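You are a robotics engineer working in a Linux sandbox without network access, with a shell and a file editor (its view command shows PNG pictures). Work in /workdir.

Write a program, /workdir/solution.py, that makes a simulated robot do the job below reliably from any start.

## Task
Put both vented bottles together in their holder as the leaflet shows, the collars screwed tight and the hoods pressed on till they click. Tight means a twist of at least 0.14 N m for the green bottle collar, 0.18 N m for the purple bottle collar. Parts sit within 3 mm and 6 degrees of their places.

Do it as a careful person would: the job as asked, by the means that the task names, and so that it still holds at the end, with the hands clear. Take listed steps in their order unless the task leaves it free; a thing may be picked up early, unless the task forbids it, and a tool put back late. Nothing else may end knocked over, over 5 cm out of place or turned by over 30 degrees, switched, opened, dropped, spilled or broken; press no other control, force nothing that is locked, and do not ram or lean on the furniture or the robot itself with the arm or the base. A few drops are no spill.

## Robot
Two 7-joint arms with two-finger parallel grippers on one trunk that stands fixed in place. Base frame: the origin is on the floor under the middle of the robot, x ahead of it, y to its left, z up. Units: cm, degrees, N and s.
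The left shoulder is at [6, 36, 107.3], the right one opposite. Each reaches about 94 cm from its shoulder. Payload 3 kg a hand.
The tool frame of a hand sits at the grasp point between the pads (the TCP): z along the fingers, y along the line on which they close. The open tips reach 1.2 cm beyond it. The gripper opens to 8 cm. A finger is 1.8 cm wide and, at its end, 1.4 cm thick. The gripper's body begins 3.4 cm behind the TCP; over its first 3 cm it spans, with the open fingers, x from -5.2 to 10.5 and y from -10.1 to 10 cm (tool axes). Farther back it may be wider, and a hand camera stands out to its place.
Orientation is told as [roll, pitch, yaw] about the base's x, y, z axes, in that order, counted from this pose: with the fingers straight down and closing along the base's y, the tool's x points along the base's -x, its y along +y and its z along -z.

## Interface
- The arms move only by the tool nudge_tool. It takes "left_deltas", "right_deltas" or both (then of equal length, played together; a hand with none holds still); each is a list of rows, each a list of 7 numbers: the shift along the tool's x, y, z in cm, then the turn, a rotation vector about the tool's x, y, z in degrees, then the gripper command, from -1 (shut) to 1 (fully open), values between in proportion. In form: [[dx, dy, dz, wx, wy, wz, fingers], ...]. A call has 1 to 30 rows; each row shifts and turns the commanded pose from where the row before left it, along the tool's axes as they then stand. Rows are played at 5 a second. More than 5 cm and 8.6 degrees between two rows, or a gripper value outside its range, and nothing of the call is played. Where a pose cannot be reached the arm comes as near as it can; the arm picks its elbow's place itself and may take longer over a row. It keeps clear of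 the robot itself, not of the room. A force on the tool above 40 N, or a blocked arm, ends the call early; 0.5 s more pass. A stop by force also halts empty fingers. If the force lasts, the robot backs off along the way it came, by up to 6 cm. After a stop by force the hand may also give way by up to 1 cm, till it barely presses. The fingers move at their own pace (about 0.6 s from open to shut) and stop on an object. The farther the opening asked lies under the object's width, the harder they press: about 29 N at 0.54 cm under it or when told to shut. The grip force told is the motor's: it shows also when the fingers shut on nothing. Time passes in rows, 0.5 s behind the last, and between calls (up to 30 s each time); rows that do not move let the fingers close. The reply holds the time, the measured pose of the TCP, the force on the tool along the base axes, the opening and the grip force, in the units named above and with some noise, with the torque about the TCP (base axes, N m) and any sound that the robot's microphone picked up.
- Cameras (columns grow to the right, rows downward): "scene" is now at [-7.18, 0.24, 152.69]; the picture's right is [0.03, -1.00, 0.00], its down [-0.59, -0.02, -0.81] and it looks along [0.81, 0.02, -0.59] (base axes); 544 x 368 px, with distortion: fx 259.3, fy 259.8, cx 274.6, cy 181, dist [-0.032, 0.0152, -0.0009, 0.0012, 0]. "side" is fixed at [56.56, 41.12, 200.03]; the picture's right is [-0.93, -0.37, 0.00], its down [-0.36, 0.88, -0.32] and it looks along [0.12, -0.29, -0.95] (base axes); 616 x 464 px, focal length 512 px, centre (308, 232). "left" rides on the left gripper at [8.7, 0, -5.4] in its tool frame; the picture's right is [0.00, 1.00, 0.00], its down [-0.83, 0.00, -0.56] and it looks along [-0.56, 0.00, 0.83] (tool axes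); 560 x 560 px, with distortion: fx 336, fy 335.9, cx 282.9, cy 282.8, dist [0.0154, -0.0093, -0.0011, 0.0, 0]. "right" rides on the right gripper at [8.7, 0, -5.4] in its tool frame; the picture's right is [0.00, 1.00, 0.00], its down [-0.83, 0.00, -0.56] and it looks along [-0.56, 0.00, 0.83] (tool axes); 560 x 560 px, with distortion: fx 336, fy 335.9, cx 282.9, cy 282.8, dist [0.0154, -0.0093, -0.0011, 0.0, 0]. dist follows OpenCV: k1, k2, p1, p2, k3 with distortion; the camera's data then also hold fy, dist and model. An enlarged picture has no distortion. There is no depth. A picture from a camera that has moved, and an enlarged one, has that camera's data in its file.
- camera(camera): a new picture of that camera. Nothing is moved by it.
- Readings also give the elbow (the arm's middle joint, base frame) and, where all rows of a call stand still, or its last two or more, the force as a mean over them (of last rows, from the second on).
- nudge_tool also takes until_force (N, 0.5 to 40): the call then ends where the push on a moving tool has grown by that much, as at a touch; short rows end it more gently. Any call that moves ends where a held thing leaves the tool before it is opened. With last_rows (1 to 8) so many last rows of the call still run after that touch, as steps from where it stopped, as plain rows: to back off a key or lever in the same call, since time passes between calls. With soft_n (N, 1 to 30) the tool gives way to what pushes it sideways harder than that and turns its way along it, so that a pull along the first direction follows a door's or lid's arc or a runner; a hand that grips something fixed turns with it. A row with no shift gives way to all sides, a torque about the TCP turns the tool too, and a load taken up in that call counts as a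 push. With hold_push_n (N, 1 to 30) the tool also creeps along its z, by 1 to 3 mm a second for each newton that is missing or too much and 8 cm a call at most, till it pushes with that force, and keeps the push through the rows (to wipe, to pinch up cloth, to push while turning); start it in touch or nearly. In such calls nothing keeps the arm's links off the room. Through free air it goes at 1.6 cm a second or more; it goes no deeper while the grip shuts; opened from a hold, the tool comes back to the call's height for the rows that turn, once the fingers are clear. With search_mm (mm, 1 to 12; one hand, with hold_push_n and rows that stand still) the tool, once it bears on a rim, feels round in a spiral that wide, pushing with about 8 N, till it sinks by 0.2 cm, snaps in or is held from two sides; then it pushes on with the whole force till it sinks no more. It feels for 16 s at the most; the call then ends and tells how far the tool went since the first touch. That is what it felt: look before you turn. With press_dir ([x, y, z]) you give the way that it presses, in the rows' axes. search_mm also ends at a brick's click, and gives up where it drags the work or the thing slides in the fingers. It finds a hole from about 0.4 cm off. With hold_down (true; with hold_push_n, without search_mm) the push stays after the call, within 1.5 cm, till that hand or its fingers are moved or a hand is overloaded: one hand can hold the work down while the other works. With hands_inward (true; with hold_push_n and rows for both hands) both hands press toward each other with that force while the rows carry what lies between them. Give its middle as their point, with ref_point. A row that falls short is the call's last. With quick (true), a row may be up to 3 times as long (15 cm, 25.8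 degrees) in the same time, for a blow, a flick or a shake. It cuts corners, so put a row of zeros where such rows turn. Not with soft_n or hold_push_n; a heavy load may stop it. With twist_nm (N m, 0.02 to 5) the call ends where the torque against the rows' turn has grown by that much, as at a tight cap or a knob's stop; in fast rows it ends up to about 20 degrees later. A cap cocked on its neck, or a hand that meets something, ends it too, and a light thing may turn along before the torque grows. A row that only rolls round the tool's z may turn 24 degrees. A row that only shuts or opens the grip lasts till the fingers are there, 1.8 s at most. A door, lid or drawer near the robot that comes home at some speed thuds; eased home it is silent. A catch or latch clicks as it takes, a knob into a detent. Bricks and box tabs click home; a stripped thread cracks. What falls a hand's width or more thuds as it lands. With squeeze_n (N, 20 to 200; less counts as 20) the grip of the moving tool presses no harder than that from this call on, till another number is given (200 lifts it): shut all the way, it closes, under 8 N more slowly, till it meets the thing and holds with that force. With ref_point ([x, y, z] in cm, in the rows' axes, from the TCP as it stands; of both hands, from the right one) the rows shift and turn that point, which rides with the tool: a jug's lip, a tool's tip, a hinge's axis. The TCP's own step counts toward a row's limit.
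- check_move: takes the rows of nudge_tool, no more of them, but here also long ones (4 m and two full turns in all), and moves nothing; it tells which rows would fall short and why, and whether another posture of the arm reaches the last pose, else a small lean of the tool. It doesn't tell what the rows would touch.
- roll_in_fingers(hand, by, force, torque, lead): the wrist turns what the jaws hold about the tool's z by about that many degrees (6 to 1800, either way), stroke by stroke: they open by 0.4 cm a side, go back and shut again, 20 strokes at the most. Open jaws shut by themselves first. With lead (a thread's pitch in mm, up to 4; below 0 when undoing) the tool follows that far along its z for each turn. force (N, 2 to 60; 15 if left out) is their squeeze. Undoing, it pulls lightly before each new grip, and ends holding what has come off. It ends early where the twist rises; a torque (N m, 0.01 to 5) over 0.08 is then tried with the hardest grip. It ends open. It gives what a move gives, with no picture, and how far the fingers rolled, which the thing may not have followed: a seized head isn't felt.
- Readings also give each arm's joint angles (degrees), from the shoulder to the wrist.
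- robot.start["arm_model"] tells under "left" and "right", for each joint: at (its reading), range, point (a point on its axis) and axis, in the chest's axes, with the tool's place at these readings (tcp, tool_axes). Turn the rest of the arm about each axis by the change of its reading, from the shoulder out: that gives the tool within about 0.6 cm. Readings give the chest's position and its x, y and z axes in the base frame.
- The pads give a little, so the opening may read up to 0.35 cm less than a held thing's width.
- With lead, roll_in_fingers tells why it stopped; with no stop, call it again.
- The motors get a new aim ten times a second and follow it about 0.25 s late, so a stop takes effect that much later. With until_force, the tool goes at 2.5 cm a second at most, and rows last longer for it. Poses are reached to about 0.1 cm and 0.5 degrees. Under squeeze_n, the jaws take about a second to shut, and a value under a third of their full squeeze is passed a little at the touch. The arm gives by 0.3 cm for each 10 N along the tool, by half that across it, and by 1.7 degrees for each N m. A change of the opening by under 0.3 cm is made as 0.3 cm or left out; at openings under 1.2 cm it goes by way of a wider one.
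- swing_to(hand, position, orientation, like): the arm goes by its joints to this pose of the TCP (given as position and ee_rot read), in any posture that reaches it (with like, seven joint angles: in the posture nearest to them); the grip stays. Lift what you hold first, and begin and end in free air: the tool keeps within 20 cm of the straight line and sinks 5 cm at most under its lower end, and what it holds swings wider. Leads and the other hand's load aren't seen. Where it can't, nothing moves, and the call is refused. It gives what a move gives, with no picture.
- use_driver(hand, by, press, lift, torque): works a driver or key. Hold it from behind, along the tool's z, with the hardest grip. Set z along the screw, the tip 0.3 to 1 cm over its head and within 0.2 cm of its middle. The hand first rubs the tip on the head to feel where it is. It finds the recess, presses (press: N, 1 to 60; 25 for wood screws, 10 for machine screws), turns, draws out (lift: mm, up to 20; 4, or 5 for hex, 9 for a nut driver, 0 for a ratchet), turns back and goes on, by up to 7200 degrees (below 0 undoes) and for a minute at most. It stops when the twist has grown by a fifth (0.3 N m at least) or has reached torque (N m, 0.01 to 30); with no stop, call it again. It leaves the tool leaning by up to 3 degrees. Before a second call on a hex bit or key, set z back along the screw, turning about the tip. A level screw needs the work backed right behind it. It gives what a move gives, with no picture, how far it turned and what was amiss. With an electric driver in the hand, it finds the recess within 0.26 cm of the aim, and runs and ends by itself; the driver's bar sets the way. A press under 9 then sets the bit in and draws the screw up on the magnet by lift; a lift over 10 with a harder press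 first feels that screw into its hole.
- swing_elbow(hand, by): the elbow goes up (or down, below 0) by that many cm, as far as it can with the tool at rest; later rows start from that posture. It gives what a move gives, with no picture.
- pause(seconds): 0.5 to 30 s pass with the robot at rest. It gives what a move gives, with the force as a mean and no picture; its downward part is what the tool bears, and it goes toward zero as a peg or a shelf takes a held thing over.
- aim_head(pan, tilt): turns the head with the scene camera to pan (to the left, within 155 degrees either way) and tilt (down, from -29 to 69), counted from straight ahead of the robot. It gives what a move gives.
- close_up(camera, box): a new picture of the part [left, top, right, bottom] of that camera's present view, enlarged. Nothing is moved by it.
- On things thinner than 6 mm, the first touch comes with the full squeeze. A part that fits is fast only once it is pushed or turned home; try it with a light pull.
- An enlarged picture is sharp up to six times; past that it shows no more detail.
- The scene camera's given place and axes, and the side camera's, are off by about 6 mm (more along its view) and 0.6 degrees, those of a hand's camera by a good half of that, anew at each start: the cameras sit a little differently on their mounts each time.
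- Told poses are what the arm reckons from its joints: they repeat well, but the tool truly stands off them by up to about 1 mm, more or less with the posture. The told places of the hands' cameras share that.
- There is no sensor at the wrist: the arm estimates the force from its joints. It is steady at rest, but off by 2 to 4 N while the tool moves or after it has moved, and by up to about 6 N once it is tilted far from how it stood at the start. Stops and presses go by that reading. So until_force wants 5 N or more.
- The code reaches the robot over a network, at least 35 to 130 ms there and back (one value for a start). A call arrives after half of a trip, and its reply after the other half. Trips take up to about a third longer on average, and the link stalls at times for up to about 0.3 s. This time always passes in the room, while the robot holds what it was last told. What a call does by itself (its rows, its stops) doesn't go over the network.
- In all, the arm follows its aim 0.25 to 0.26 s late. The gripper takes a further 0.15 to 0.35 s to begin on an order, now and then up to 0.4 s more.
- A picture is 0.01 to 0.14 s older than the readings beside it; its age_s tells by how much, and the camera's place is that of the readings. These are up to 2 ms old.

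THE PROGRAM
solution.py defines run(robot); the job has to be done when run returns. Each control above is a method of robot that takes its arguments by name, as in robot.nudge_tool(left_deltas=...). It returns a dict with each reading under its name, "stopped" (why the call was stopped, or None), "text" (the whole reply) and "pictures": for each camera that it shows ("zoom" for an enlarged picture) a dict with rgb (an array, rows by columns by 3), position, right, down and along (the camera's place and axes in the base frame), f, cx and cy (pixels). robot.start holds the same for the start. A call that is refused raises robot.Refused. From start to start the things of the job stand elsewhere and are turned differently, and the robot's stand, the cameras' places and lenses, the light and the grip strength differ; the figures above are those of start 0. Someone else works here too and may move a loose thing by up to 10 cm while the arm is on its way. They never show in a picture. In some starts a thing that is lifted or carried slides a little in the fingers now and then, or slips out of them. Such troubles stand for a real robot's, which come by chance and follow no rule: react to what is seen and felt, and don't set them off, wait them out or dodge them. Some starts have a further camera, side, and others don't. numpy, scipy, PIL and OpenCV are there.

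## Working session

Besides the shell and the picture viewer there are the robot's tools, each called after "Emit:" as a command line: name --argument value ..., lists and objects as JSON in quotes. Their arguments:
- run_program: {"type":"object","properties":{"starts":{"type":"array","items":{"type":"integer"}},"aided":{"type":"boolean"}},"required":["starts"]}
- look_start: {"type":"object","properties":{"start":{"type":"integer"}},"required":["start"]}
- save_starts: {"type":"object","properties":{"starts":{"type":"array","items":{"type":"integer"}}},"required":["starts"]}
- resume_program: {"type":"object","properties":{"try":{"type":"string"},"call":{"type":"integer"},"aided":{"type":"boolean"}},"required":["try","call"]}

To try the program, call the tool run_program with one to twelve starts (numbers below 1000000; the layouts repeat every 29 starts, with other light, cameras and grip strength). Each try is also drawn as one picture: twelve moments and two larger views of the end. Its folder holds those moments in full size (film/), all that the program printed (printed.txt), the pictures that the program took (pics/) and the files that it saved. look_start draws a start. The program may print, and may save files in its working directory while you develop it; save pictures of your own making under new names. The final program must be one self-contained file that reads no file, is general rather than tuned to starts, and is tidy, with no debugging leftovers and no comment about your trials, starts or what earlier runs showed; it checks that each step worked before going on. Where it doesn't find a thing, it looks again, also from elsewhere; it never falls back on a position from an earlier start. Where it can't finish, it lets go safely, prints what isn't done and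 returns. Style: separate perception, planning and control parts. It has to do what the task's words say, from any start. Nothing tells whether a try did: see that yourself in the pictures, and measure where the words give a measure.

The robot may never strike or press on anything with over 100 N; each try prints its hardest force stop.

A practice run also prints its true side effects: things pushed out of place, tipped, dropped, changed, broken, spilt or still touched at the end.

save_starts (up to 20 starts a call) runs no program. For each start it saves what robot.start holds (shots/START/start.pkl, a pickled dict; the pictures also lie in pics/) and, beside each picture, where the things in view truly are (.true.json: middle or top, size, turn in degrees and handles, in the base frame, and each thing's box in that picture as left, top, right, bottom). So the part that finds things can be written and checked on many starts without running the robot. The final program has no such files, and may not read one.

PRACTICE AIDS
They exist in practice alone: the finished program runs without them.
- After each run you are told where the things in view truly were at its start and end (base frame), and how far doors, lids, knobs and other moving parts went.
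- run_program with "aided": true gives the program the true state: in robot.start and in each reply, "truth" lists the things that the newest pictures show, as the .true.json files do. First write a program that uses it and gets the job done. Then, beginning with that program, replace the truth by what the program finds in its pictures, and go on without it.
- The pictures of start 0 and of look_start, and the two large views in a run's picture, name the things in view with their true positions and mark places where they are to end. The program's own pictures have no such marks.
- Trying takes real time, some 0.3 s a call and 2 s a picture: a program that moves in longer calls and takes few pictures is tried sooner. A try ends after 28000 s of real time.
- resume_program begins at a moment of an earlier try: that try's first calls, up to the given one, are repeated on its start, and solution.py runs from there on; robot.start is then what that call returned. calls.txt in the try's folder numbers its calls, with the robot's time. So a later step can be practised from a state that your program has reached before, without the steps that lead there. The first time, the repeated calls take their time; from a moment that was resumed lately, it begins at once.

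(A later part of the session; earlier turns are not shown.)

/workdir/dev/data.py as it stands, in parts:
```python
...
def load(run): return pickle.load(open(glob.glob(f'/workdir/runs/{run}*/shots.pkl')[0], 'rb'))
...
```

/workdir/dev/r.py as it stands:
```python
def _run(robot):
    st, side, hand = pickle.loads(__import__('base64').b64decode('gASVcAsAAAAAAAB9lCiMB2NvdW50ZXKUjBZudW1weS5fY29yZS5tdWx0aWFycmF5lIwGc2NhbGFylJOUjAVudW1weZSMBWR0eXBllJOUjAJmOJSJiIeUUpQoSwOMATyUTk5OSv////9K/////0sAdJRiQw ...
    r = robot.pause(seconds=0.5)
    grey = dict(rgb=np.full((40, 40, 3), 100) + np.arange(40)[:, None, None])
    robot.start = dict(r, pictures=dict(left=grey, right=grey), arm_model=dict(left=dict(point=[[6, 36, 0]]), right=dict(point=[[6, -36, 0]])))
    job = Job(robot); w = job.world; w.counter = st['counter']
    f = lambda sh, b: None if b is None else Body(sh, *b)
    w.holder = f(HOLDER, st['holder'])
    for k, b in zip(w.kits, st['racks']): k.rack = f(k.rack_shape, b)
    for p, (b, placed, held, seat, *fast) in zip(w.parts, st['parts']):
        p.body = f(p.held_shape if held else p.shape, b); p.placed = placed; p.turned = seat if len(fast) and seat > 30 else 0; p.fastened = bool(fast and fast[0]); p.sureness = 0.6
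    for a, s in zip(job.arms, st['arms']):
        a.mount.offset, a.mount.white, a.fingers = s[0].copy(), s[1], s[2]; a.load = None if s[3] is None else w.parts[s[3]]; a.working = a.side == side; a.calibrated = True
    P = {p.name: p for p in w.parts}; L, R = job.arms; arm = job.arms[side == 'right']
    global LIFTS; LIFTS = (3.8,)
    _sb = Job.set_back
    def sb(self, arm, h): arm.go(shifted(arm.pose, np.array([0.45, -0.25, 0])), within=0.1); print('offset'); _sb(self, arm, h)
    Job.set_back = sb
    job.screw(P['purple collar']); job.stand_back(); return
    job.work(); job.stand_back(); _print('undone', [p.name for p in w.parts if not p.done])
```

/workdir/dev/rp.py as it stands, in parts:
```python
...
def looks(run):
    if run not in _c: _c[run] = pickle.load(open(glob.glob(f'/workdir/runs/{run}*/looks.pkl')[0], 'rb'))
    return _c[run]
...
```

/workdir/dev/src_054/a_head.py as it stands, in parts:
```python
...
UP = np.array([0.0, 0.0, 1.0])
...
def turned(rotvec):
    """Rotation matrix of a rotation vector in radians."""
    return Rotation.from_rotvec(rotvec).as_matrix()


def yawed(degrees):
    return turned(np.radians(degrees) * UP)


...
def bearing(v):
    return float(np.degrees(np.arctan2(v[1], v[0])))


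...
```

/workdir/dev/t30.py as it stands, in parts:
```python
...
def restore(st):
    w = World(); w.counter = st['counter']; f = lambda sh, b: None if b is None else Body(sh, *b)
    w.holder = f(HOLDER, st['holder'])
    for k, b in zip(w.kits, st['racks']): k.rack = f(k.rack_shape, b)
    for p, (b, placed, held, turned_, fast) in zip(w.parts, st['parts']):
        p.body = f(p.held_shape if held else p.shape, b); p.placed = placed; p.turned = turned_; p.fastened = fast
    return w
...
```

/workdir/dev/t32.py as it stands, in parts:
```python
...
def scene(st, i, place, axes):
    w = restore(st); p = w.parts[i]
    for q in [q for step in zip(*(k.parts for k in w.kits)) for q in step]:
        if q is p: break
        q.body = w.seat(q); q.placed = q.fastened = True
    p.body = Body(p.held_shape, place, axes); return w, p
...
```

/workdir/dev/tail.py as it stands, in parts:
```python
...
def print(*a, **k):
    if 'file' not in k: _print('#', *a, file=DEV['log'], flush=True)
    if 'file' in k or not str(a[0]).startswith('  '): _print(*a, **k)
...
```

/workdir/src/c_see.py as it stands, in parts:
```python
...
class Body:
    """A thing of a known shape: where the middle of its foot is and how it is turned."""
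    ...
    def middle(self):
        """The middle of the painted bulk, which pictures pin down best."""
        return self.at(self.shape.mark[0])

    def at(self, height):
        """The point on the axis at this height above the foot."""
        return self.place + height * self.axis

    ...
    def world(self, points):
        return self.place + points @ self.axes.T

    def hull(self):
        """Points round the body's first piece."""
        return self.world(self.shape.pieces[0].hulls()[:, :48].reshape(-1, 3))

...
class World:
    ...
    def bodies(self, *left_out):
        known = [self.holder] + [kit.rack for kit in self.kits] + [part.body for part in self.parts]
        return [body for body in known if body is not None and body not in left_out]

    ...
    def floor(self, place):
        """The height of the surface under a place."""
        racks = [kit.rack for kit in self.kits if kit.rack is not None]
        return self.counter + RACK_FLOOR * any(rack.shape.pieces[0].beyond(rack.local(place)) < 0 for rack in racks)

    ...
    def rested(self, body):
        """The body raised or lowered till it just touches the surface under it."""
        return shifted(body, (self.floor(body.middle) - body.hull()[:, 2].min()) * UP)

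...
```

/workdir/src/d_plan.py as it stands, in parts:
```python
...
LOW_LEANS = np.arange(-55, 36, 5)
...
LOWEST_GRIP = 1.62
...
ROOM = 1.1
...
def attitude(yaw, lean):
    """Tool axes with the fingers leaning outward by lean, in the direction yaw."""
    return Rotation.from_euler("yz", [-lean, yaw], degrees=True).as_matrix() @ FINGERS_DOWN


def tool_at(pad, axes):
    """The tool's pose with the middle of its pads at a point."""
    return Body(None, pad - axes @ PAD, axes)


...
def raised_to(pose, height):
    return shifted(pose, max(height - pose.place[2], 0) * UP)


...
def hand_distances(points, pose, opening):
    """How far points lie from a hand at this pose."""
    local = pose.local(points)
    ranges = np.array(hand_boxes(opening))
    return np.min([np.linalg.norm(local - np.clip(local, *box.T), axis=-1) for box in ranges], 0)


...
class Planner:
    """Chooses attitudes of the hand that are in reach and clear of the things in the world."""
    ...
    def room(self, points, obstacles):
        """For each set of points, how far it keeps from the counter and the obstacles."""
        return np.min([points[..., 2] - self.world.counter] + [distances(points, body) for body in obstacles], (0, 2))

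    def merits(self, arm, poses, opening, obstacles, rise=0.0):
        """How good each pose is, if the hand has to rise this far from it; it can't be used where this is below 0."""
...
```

Emit:
run_program --starts '[1,5,9]' --aided true

```text
start 1: the program ran to its end; ended at 702 s after 392 calls; force stops 0; side effects: none; picture: runs/056_start1/film.png
truly, at the start (base frame, cm): twin bottle holder middle [76.9, 2.7, 92.8], turned -85.0 degrees; tall vented bottle middle [74.9, 33.2, 98.1], turned -90.0 degrees; wide vent tube middle [75.3, 41.2, 98.1], turned -180.0 degrees; wide latex teat middle [67.4, 25.2, 93.4], turned -180.0 degrees; short vented bottle middle [77.0, -22.8, 96.6], turned -79.0 degrees; narrow vent tube middle [79.1, -30.5, 96.6], turned -169.0 degrees; narrow latex teat middle [68.1, -16.4, 93.4], turned -169.0 degrees; green bottle collar middle [74.9, 24.7, 92.5], turned -180.0 degrees; green teat hood middle [66.9, 33.2, 93.6], turned -180.0 degrees; purple bottle collar middle [75.4, -14.4, 92.5], turned -169.0 degrees; purple teat hood middle [69.2, -24.4, 93.6], turned -169.0 degrees; short bottle rack middle [73.0, -23.1, 94.7], turned -79.0 degrees; tall bottle rack middle [70.9, 32.7, 96.2], turned -90.0 degrees
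truly, at the end (base frame, cm): twin bottle holder middle [76.9, 2.7, 92.8], turned -85.0 degrees; tall vented bottle middle [76.5, 7.8, 98.5], turned -122.0 degrees; wide vent tube middle [76.4, 12.3, 92.4], turned 99.0 degrees; wide latex teat middle [76.2, 19.1, 93.0], turned -9.0 degrees; short vented bottle middle [77.4, -2.7, 97.0], turned -63.0 degrees; narrow vent tube middle [72.3, -11.0, 92.6], turned 138.0 degrees; narrow latex teat middle [77.5, -2.6, 104.3], turned -146.0 degrees; green bottle collar middle [74.9, 24.7, 92.5], turned -180.0 degrees; green teat hood middle [66.9, 33.2, 93.6], turned -180.0 degrees; purple bottle collar middle [75.4, -14.4, 92.5], turned -168.0 degrees; purple teat hood middle [69.2, -24.4, 93.6], turned -168.0 degrees; tall bottle rack middle [70.9, 32.7, 96.2], turned -90.0 degrees; short bottle rack middle [73.0, -23.1, 94.7], turned -78.0 degrees
Trouble: DROPPED purple vent 4/9
found 82 purple vent [72.3, -11.0, 92.6] q 0.60 err [-0.08 -0.02 -0.11] tilt 87.1/88 dir 51
Trouble: no hand can take the purple vent
found 109 purple vent [72.3, -11.0, 92.6] q 0.59 err [-0.14 -0.08 -0.01] tilt 87.6/88 dir 51
Trouble: no hand can take the purple vent
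found 119 purple vent [72.3, -11.0, 92.6] q 0.61 err [-0.11 -0.04 -0.05] tilt 87.1/88 dir 51
Trouble: no hand can take the purple vent
found 146 purple vent [72.3, -11.0, 92.6] q 0.58 err [ 0.11 -0.01 -0.45] tilt 84.5/88 dir 53
Trouble: no hand can take the purple vent
found 157 purple vent [72.3, -11.0, 92.6] q 0.62 err [-0.08 -0.02 -0.15] tilt 87.1/88 dir 51
Trouble: no hand can take the purple vent
GAVE UP purple vent
Trouble: DROPPED green vent 4/10
found 179 green vent [76.4, 12.3, 92.4] q 0.62 err [ 0.21 -0.05 -0.24] tilt 79.3/80 dir 2
Trouble: no hand can take the green vent
found 207 green vent [76.4, 12.3, 92.4] q 0.60 err [ 0.22 -0.08 -0.28] tilt 78.5/80 dir 2
Trouble: no hand can take the green vent
found 219 green vent [76.4, 12.3, 92.4] q 0.62 err [ 0.17 -0.02 -0.15] tilt 79.5/80 dir 2
Trouble: no hand can take the green vent
found 228 green vent [76.4, 12.3, 92.4] q 0.64 err [ 0.2  -0.04 -0.22] tilt 79.3/80 dir 2
Trouble: no hand can take the green vent
found 237 green vent [76.4, 12.3, 92.4] q 0.64 err [ 0.42 -0.25 -0.51] tilt 78.3/80 dir 3
Trouble: no hand can take the green vent
GAVE UP green vent
Trouble: DROPPED purple teat 2/9
found 261 purple teat [68.2, -16.4, 93.4] q 0.78 err [-0.05  0.05 -0.03] tilt 0.0/0 dir 177
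Trouble: DROPPED green teat 5/9
found 327 green teat [76.2, 19.1, 93.0] q 0.58 err [ 0.32 -0.14 -0.39] tilt 102.1/96 dir 62
Trouble: no hand can take the green teat
found 341 green teat [76.2, 19.1, 93.0] q 0.62 err [ 0.22 -0.01 -0.28] tilt 101.1/96 dir 63
Trouble: no hand can take the green teat
found 358 green teat [76.2, 19.1, 93.0] q 0.66 err [-0.    0.12 -0.12] tilt 98.7/96 dir 66
  take l roll -103 lean -5 (1)
Trouble: the left hand met something
found 375 green teat [76.2, 19.1, 93.0] q 0.62 err [ 0.32 -0.19 -0.47] tilt 101.2/96 dir 63
Trouble: no hand can take the green teat
found 388 green teat [76.2, 19.1, 93.0] q 0.63 err [ 0.31 -0.14 -0.42] tilt 100.9/96 dir 63
Trouble: no hand can take the green teat
GAVE UP green teat
calls 392 pics 147 real 767 cpu 180

start 5: the program ran to its end; ended at 1807 s after 1069 calls; force stops 0; side effects: none; picture: runs/056_start5/film.png
truly, at the start (base frame, cm): twin bottle holder middle [74.4, 2.9, 92.8], turned -92.0 degrees; tall vented bottle middle [75.6, 28.3, 98.1], turned -93.0 degrees; wide vent tube middle [76.5, 36.3, 98.1], turned 177.0 degrees; wide latex teat middle [67.7, 20.7, 93.4], turned 177.0 degrees; short vented bottle middle [79.2, -21.9, 96.6], turned -79.0 degrees; narrow vent tube middle [81.2, -29.6, 96.6], turned -169.0 degrees; narrow latex teat middle [70.4, -15.4, 93.4], turned -169.0 degrees; green bottle collar middle [75.2, 19.8, 92.5], turned 177.0 degrees; green teat hood middle [67.6, 28.7, 93.6], turned 177.0 degrees; purple bottle collar middle [77.6, -13.5, 92.5], turned -169.0 degrees; purple teat hood middle [71.4, -23.4, 93.6], turned -169.0 degrees; tall bottle rack middle [71.6, 28.0, 96.2], turned -93.0 degrees; short bottle rack middle [75.2, -22.1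, 94.7], turned -79.0 degrees; bottle leaflet middle [91.5, 38.5, 104.3], turned -90.0 degrees
truly, at the end (base frame, cm): twin bottle holder middle [74.4, 2.9, 92.8], turned -92.0 degrees; tall vented bottle middle [74.6, 8.1, 98.5], turned 149.0 degrees; wide vent tube middle [82.4, 15.4, 92.9], turned 55.0 degrees; wide latex teat middle [74.5, 8.2, 107.3], turned 154.0 degrees; short vented bottle middle [74.2, -2.4, 97.0], turned -65.0 degrees; narrow vent tube middle [74.3, -2.4, 99.5], turned -48.0 degrees; narrow latex teat middle [74.2, -2.4, 104.5], turned -147.0 degrees; green bottle collar middle [74.7, 8.1, 106.3], turned -169.0 degrees; green teat hood middle [75.2, 32.4, 94.2], turned 136.0 degrees; purple bottle collar middle [74.2, -2.4, 102.7], turned -114.0 degrees; purple teat hood middle [74.3, -2.4, 105.6], turned -147.0 degrees; tall bottle rack middle [71.7, 28.1, 96.2], turned -93.0 degrees; short bottle rack middle [75.2, -22.1, 94.7], turned -79.0 degrees
-0.06  0.12 -0.01] tilt 85.3/86 dir -36
Trouble: no hand can take the green vent
GAVE UP green vent
Trouble: DROPPED purple teat 3/8
found 359 purple teat [70.4, -15.2, 93.4] q 0.79 err [ 0.04 -0.1  -0.  ] tilt 0.0/0 dir 141
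Trouble: DROPPED green teat 3/8
found 421 green teat [75.0, 9.1, 107.3] q 0.43 err [  2.     0.92 -14.26] tilt 0.0/0 dir 50
Trouble: no hand can take the green teat
found 449 green teat [75.0, 9.1, 107.3] q 0.42 err [  1.95   0.99 -14.26] tilt 0.0/0 dir 23
Trouble: no hand can take the green teat
found 477 green teat [75.0, 9.1, 107.3] q 0.45 err [  1.96   0.98 -14.26] tilt 0.0/0 dir 65
Trouble: no hand can take the green teat
found 504 green teat [75.0, 9.1, 107.3] q 0.43 err [  1.95   0.98 -14.27] tilt 0.0/0 dir 64
Trouble: no hand can take the green teat
found 533 green teat [75.0, 9.1, 107.3] q 0.45 err [  1.96   1.   -14.25] tilt 0.0/0 dir -123
Trouble: no hand can take the green teat
GAVE UP green teat
Trouble: the green collar has shifted
found 565 green collar [75.2, 19.9, 92.5] q 0.80 err [0.03 0.02 0.  ] tilt 0.0/0 dir 162
Trouble: the green collar does not go in
found 649 green collar [75.2, 19.9, 92.5] q 0.84 err [ 0.05 -0.02  0.01] tilt 0.0/0 dir 156
Trouble: the green collar does not go in
found 727 green collar [75.1, 19.9, 92.5] q 0.85 err [0.08 0.03 0.01] tilt 0.0/0 dir 168
Trouble: the green collar does not go in
found 805 green collar [75.1, 19.9, 92.5] q 0.85 err [ 0.09  0.03 -0.01] tilt 0.0/0 dir 143
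Trouble: DROPPED purple hood 2/11
found 869 purple hood [71.6, -23.2, 93.6] q 0.84 err [-0.03 -0.12 -0.03] tilt 0.0/0 dir 151
Trouble: DROPPED green hood 6/11
found 927 green hood [75.2, 32.4, 94.2] q 0.46 err [ 0.17  0.11 -0.28] tilt 83.7/143 dir -127
  take l roll -125 lean -55 (2)
Trouble: the green hood has been moved
found 961 green hood [75.2, 32.4, 94.2] q 0.54 err [-0.41 -0.13  0.28] tilt 94.4/143 dir -104
  take l roll 78 lean 35 (2)
Trouble: the green hood has been moved
found 993 green hood [75.2, 32.4, 94.2] q 0.48 err [ 0.16  0.1  -0.4 ] tilt 83.2/143 dir -127
  take l roll -124 lean -55 (2)
Trouble: the green hood has been moved
found 1024 green hood [75.2, 32.4, 94.2] q 0.48 err [ 0.05  0.15 -0.29] tilt 153.8/143 dir -75
  take l roll 80 lean 28 (2)
Trouble: the green hood has been moved
found 1058 green hood [75.2, 32.4, 94.2] q 0.46 err [-0.21  0.03 -0.07] tilt 156.2/143 dir -59
  take l roll 81 lean 21 (2)
Trouble: the green hood has been moved
GAVE UP green hood
calls 1069 pics 374 real 2396 cpu 428

start 9: the program ran to its end; ended at 139 s after 84 calls; force stops 0; side effects: none; picture: runs/056_start9/film.png
truly, at the start (base frame, cm): twin bottle holder middle [78.6, 2.8, 92.8], turned -99.0 degrees; tall vented bottle middle [76.5, 29.0, 98.1], turned -90.0 degrees; wide vent tube middle [77.0, 37.0, 98.1], turned 180.0 degrees; wide latex teat middle [69.0, 21.0, 93.4], turned 180.0 degrees; short vented bottle middle [79.8, -23.3, 96.6], turned -73.0 degrees; narrow vent tube middle [82.6, -30.8, 96.6], turned -163.0 degrees; narrow latex teat middle [70.4, -17.8, 93.4], turned -163.0 degrees; green bottle collar middle [76.5, 20.5, 92.5], turned 180.0 degrees; green teat hood middle [68.5, 29.0, 93.6], turned 180.0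 degrees; purple bottle collar middle [77.4, -15.2, 92.5], turned -163.0 degrees; purple teat hood middle [72.2, -25.6, 93.6], turned -163.0 degrees; short bottle rack middle [75.9, -24.0, 94.7], turned -73.0 degrees; tall bottle rack middle [72.5, 28.5, 96.2], turned -90.0 degrees
truly, at the end (base frame, cm): twin bottle holder middle [78.6, 2.8, 92.8], turned -99.0 degrees; tall vented bottle middle [76.5, 29.0, 98.1], turned -90.0 degrees; wide vent tube middle [77.0, 37.0, 98.1], turned 180.0 degrees; wide latex teat middle [69.0, 21.0, 93.4], turned 180.0 degrees; short vented bottle middle [89.8, -10.6, 93.3], turned 159.0 degrees; narrow vent tube middle [82.6, -30.8, 96.6], turned -163.0 degrees; narrow latex teat middle [70.3, -17.8, 93.4], turned -163.0 degrees; green bottle collar middle [76.5, 20.5, 92.5], turned 180.0 degrees; green teat hood middle [68.5, 29.0, 93.6], turned 180.0 degrees; purple bottle collar middle [77.3, -15.4, 92.5], turned -163.0 degrees; purple teat hood middle [72.2, -25.6, 93.6], turned -163.0 degrees; tall bottle rack middle [72.5, 28.5, 96.2], turned -90.0 degrees; short bottle rack middle [75.9, -24.0, 94.7], turned -73.0 degrees
Trouble: DROPPED purple bottle 5/10
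found 43 purple bottle [89.8, -10.6, 93.3] q 0.61 err [ 0.14 -0.15 -0.05] tilt 90.7/90 dir 65
Trouble: no hand can take the purple bottle
found 52 purple bottle [89.8, -10.6, 93.3] q 0.62 err [ 0.03 -0.22 -0.01] tilt 91.0/90 dir 65
Trouble: no hand can take the purple bottle
found 61 purple bottle [89.8, -10.6, 93.3] q 0.61 err [-0.11 -0.28  0.1 ] tilt 91.1/90 dir 65
Trouble: no hand can take the purple bottle
found 70 purple bottle [89.8, -10.6, 93.3] q 0.62 err [ 0.05 -0.2  -0.03] tilt 90.2/90 dir 66
Trouble: no hand can take the purple bottle
found 80 purple bottle [89.8, -10.6, 93.3] q 0.60 err [-0.08 -0.29  0.12] tilt 91.6/90 dir 65
Trouble: no hand can take the purple bottle
GAVE UP purple bottle
calls 84 pics 33 real 164 cpu 45
```

```bash
cd /workdir; grep -l "slipped out\|does not show in the hand" runs/*/printed.txt | while read f; do d=$(dirname $f); echo "== $d"; grep -h "Trouble\|undone\|Not done\|together" $f | cut -c1-100 | head -4; grep -h -B4 -m1 "slipped out\|does not show in" $d/trace.txt | cut -c1-150; done 2>&1 | head -150; ls runs | wc -l
```

```text
== runs/021_start4
Trouble: the fingers did not shut on the purple teat
Trouble: the purple teat slipped out of the fingers
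Trouble: the fingers did not shut on the green teat
Trouble: the fingers did not shut on the green teat
     see_again purple teat True err [-0.02 -0.08  0.16] tilt 0.3/0 q 0.25 0.1s
123 r 1 {'squeeze_n': 200} [70.2, -16.24, 93.57] [  0. -20. -35.] F [-0.2, -0.2, 1.0] Tz -0.13 w 1.8 12.2 
124 r 2  [70.2, -16.34, 95.27] [  0. -20. -35.] F [0.3, -0.4, 0.8] Tz 0.03 w 1.5 37.5 STOP stopped in row 2 (right hand): the held thing left the tool
125 r 2  [70.19, -16.31, 95.27] [  0. -20. -35.] F [0.2, -0.2, 0.6] Tz 0.05 w 1.5 36.9 
# Trouble: the purple teat slipped out of the fingers
== runs/042_start10
Trouble: the purple teat slipped out of the fingers
Trouble: the purple teat slipped out of the fingers
Trouble: the purple teat slipped out of the fingers
111 r 2  [73.13, -18.71, 93.46] [ -0. -20.  30.] F [-1.7, -0.1, 0.3] Tz -0.03 w 1.64 19.7 STOP stopped in row 1 (right hand): the held thing left the 
112 r 2  [73.12, -18.73, 95.46] [ -0. -20.  30.] F [-0.2, -0.4, -0.7] Tz -0.08 w 1.98 4.1 
113 r 8  [73.12, -18.67, 99.51] [  0. -20.  30.] F [0.1, -1.5, -0.3] Tz 0.15 w 2.01 0.1 STOP stopped in row 2 (right hand): the held thing left the to
114 r 2  [73.13, -18.67, 99.51] [  0. -20.  30.] F [-0.2, -1.9, -0.3] Tz 0.16 w 2.01 0.0 
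# Trouble: the purple teat slipped out of the fingers
== runs/042_start7
Trouble: the green teat slipped out of the fingers
Trouble: a pose was out of reach
Trouble: a pose was out of reach
132 l 1 {'squeeze_n': 200} [67.21, 22.75, 93.38] [  0. -20.  10.] F [1.2, -2.4, -0.7] Tz 0.05 w 2.44 16.6 STOP stopped in row 1 (left hand): the held 
133 l 2  [67.21, 22.75, 93.39] [  0. -20.  10.] F [1.2, -2.4, -0.6] Tz 0.05 w 2.92 3.5 
134 l 2  [67.22, 22.71, 95.33] [  0. -20.  10.] F [0.0, -2.5, -0.4] Tz 0.09 w 2.97 0.7 
135 l 2  [67.22, 22.72, 95.34] [  0. -20.  10.] F [-0.1, -2.5, -0.4] Tz 0.08 w 2.98 0.0 
# Trouble: the green teat slipped out of the fingers
== runs/049_start39
Trouble: the green teat slipped out of the fingers
Both bottles are together.
134 l 2  [68.29, 19.36, 93.39] [  0. -20.  10.] F [0.4, 0.4, 0.2] Tz 0.11 w 2.97 2.5 j -25 27 43 116 -50 33 61 
135 l 2  [68.29, 19.36, 93.38] [  0. -20.  10.] F [0.5, 0.2, 0.0] Tz 0.11 w 3.03 2.5 j -25 27 43 116 -50 33 61 
136 l 2  [68.29, 19.35, 95.37] [  0. -20.  10.] F [0.5, -0.2, -0.4] Tz 0.02 w 3.0 0.0 j -27 25 44 116 -47 34 58 
137 l 2  [68.29, 19.35, 95.37] [  0. -20.  10.] F [0.4, -0.2, -0.3] Tz 0.01 w 3.0 0.1 j -27 25 44 116 -47 34 58 
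# Trouble: the green teat slipped out of the fingers
== runs/050_start71
Trouble: the purple bottle slipped out of the fingers
Trouble: the green collar slipped out of the fingers
Trouble: the green collar is not where it was
Both bottles are together.
     see_held purple bottle True  q 0.82 0.0s
     see_holder True  q 0.70 0.1s
32 r 7  [70.38, 0.04, 112.2] [ -0. -20.  30.] F [-0.4, -0.4, -0.9] Tz -0.09 w 0.14 0.1 j 0 26 36 87 -20 52 10 STOP stopped in row 4 (right hand): the 
33 r 2  [70.38, 0.03, 112.2] [ -0. -20.  30.] F [-1.4, 1.0, -1.7] Tz -0.12 w 0.0 24.3 j 0 26 36 87 -20 52 10 
# Trouble: the purple bottle slipped out of the fingers
== runs/054_start58
Trouble: the purple teat slipped out of the fingers
Trouble: no hand can take the purple teat
Trouble: the purple teat is not to be found
Trouble: the purple teat is not to be found
127 r 2  [70.38, -18.43, 93.32] [  0. -20.  -0.] F [0.0, 1.1, 0.7] Tz 0.24 w 2.11 1.6 j -18 28 35 112 -42 29 45 
128 r 2  [70.35, -18.42, 95.33] [  0. -20.  -0.] F [0.0, 0.6, 0.7] Tz 0.14 w 2.11 1.6 j -20 26 37 112 -39 31 43 
129 r 8  [75.16, -3.43, 110.76] [  0. -19.  25.] F [-1.9, -0.1, 1.3] Tz 0.1 w 2.02 0.1 j -8 36 47 78 -32 57 15  heard: thud
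130 r 2  [75.15, -3.42, 110.73] [  0. -20.  25.] F [-1.4, 0.7, 0.8] Tz 0.01 w 2.02 0.1 j -8 36 47 78 -32 57 16 
# Trouble: the purple teat slipped out of the fingers
132
```

View /workdir/runs/056_start1/film.png

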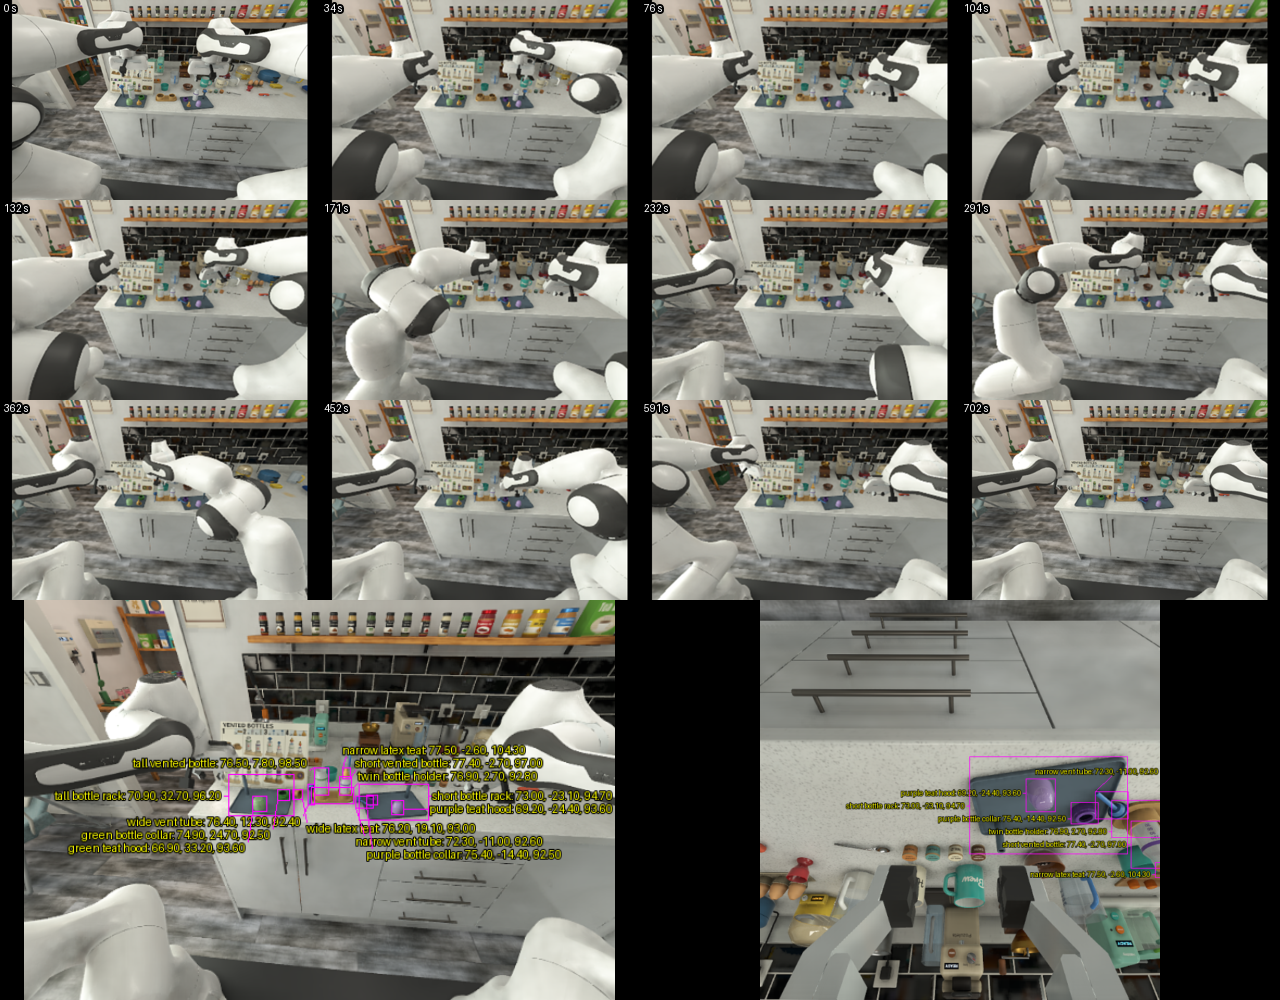

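```bash
cd /workdir && cat > dev/t36.py <<'E'
exec(open('/workdir/dev/t32.py').read().split("if __name__ == '__main__':\n  for d")[0])
rng = np.random.default_rng(int(sys.argv[1]))
states = []
for d in sorted(glob.glob('runs/054_*')):
    L = pickle.load(open(d+'/looks.pkl', 'rb')); n = next(n for n in sorted(L) if L[n]['state']['parts'][0][1]); states.append(L[n]['state'])
def feasible(w, P, p, hold, width, skews, rolls=range(0, 360, 15), wide=0):
    body = p.body; hull = body.hull()
    turns = [yawed(skew) @ turned(np.radians(roll) * body.axis) @ attitude(bearing(body.axis) + flip, lean) for skew in skews for roll in rolls for flip in (0, 180) for lean in LOW_LEANS]
    poses = [raised_to(tool_at(body.at(hold), axes), w.floor(body.middle) + LOWEST_GRIP) for axes in turns if axes[2, 2] < -0.5 and abs(axes[2, 1]) < 0.3]
    poses = [pose for pose in poses if hand_distances(hull, pose, width + 0.3 + wide).min() > 0]
    return bool(poses) and any(P.merits(arm, poses, width + ROOM + wide, w.bodies(body), 3.0).max() > 0 for arm in arms)
from collections import defaultdict
R = defaultdict(list)
for it in range(75):
    i = [1, 6, 2, 7, 4, 9][it % 6]; st = states[rng.integers(len(states))]
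    w, p = scene(st, i, np.zeros(3), np.eye(3)); P = Planner(w); home = restore(st).parts[i].body.place; cup = w.holder.world(p.kit.cup)
    while True:
        spot = home + (cup - home)*rng.uniform(0.2, 1) + rng.normal(0, 4.5, 3)
        ax = yawed(rng.uniform(0, 360)) @ turned([0, np.radians(dict(vent=82, teat=114, hood=100)[p.kind]), 0])
        b = w.rested(Body(p.held_shape, spot - p.shape.mark[0]*ax[:, 2], ax))
        if 63 < b.middle[0] < 88 and P.room((b.hull() + 0.8*UP)[None], w.bodies(p.body))[0] > 0.05: break
    p.body = b
    base = feasible(w, P, p, p.hold, p.width, [0]); r = [base]
    if p.kind == 'vent':
        L_ = p.shape.height; tube = base or any(feasible(w, P, p, h, 0.76, [0]) for h in (L_-3.6, L_/2 - 1, 1.2)); r.append(tube)
        r.append(tube or any(feasible(w, P, p, h, 0.76, [-25, 25], wide=1.2) for h in (L_-4, L_/2 - 1, 1.2)))
    else:
        a = base or feasible(w, P, p, p.hold, p.width, [-20, 20], wide=1.0); r.append(a)
        r.append(a or feasible(w, P, p, p.shape.height/2, max(p.shape.height, 2*p.shape.radius), [90]))
    R[p.kind].append(r)
for k, v in R.items(): print(k, len(v), np.mean(v, 0))
E
(OMP_NUM_THREADS=1 python dev/t36.py 0 > /tmp/a0 2>&1 & OMP_NUM_THREADS=1 python dev/t36.py 1 > /tmp/a1 2>&1; wait); cat /tmp/a0 /tmp/a1; grep -n "met something" -B8 runs/056_start1/trace.txt | cut -c1-170 | tail -12; grep -n "found 927" -A16 runs/056_start5/trace.txt | cut -c1-170
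```

```text
vent 26 [0.58 0.85 0.88]
teat 25 [0.32 0.32 0.4 ]
hood 24 [0.92 0.92 0.92]
vent 26 [0.77 0.77 0.88]
teat 25 [0.52 0.52 0.64]
hood 24 [0.83 0.96 0.96]
885-     find_standing green vent 0.08  q 0.00 0.2s
886-# found 358 green teat [76.2, 19.1, 93.0] q 0.66 err [-0.    0.12 -0.12] tilt 98.7/96 dir 66
887-359 check_move every row is in reach
888-#     take left [76.1  18.81 93.23] yaw -116 roll -103 lean -5 calls 1
889-360 l 13  [77.5, 21.8, 109.42] [  -9.    6. -117.] F [2.1, -0.1, 2.9] Tz 0.08 w 4.48 0.0 j -10 57 61 44 -54 105 -90 
890-361 camera {'camera': 'left'}
891-     see_again green teat True err [-0.01  0.12  0.03] tilt 95.2/96 q 0.62 0.0s
892-362 l 8 {'until_force': 10} [76.2, 18.87, 98.43] [ -15.    5. -118.] F [1.1, 3.1, 1.1] Tz 0.15 w 4.48 0.0 j -11 63 61 52 -54 101 -84 STOP stopped in row 8 (left hand)
893:# Trouble: the left hand met something
1865:# found 927 green hood [75.2, 32.4, 94.2] q 0.46 err [ 0.17  0.11 -0.28] tilt 83.7/143 dir -127
1866-928 r 6  [48.07, -37.95, 117.99] [ -0. -15.  -0.] F [0.5, -1.9, -1.6] Tz 0.0 w 5.41 0.0 j -134 45 142 138 -32 67 23 
1867-929 check_move every row is in reach
1868-#     take left [75.48 32.66 94.04] yaw -127 roll -125 lean -55 calls 2
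1869-930 l 19  [77.58, 35.55, 110.84] [  -0.   55. -127.] F [-0.1, 0.4, 1.1] Tz 0.01 w 6.54 0.0 j -119 -33 115 103 -31 34 -96 
1870-931 camera {'camera': 'left'}
1871-     see_again green hood False err [ 0.17  0.11 -0.28] tilt 83.7/143 q 0.16 0.1s
1872-# Trouble: the green hood has been moved
1873-932 l 2  [77.57, 35.55, 110.84] [  -0.   55. -127.] F [-0.3, 0.7, 1.3] Tz 0.0 w 6.54 0.0 j -119 -33 115 103 -31 34 -96 
1874-933 l 21  [63.75, -0.38, 114.24] [  0. -10.  15.] F [-1.3, -0.7, -1.4] Tz 0.08 w 6.54 0.0 j -97 -32 116 84 23 72 34 
1875-934 camera {'camera': 'left'}
1876-935 l 7  [66.06, 7.57, 115.2] [ -0.  -5. -25.] F [0.1, 0.5, 1.7] Tz 0.01 w 6.54 0.0 j -109 -25 123 85 22 75 -12 
1877-936 camera {'camera': 'left'}
1878-     see_holder True err [-0.05  0.09  0.08] tilt 0.0/0 q 0.66 0.0s
1879-     see_stack True err [-0.01  0.09  0.23] tilt 0.3/0 q 0.78 0.0s
1880-     sits purple hood True [-0.07  0.01  0.58] tilt 1.7 q 0.84 0.0s
1881-     see_seated purple hood True err [-0.23  0.1   0.19] tilt 2.0/0 yaw -147 bottle -65 z 103.3 q 0.84 0.1s
```

```bash
cd /workdir && sed -n 892p runs/056_start1/trace.txt; grep -n "^362" -A3 runs/056_start1/calls.txt | cut -c1-300; python - <<'E'
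s=open('dev/t36.py').read()
s=s.replace("[1, 6, 2, 7, 4, 9][it % 6]","[2, 7][it % 2]").replace("range(75)","range(40)")
s=s.replace("a = base or feasible(w, P, p, p.hold, p.width, [-20, 20], wide=1.0); r.append(a)","a = base or feasible(w, P, p, 0.15, p.width+1.1, [0]); r.append(a)")
s=s.replace("r.append(a or feasible(w, P, p, p.shape.height/2, max(p.shape.height, 2*p.shape.radius), [90]))","r.append(a or feasible(w, P, p, 3.4, 1.24, [0])); r.append(a or feasible(w, P, p, 0.15, p.width+1.1, [-25, 25])); r.append(a or feasible(w, P, p, 1.2, p.width+1.1, range(0, 180, 15), rolls=[0]))")
open('dev/t37.py','w').write(s)
E
(OMP_NUM_THREADS=1 python dev/t37.py 0 > /tmp/a0 2>&1 & OMP_NUM_THREADS=1 python dev/t37.py 1 > /tmp/a1 2>&1; wait); cat /tmp/a0 /tmp/a1
```

```text
362 l 8 {'until_force': 10} [76.2, 18.87, 98.43] [ -15.    5. -118.] F [1.1, 3.1, 1.1] Tz 0.15 w 4.48 0.0 j -11 63 61 52 -54 101 -84 STOP stopped in row 8 (left hand): the force on the tool changed by as much as was asked; the c
362:362 643.7 s nudge_tool
363-363 645.1 s nudge_tool
364-364 649.3 s nudge_tool
365-365 649.4 s camera
teat 40 [0.38 0.62 0.62 0.88 0.8 ]
teat 40 [0.45 0.75 0.78 0.82 0.82]
```

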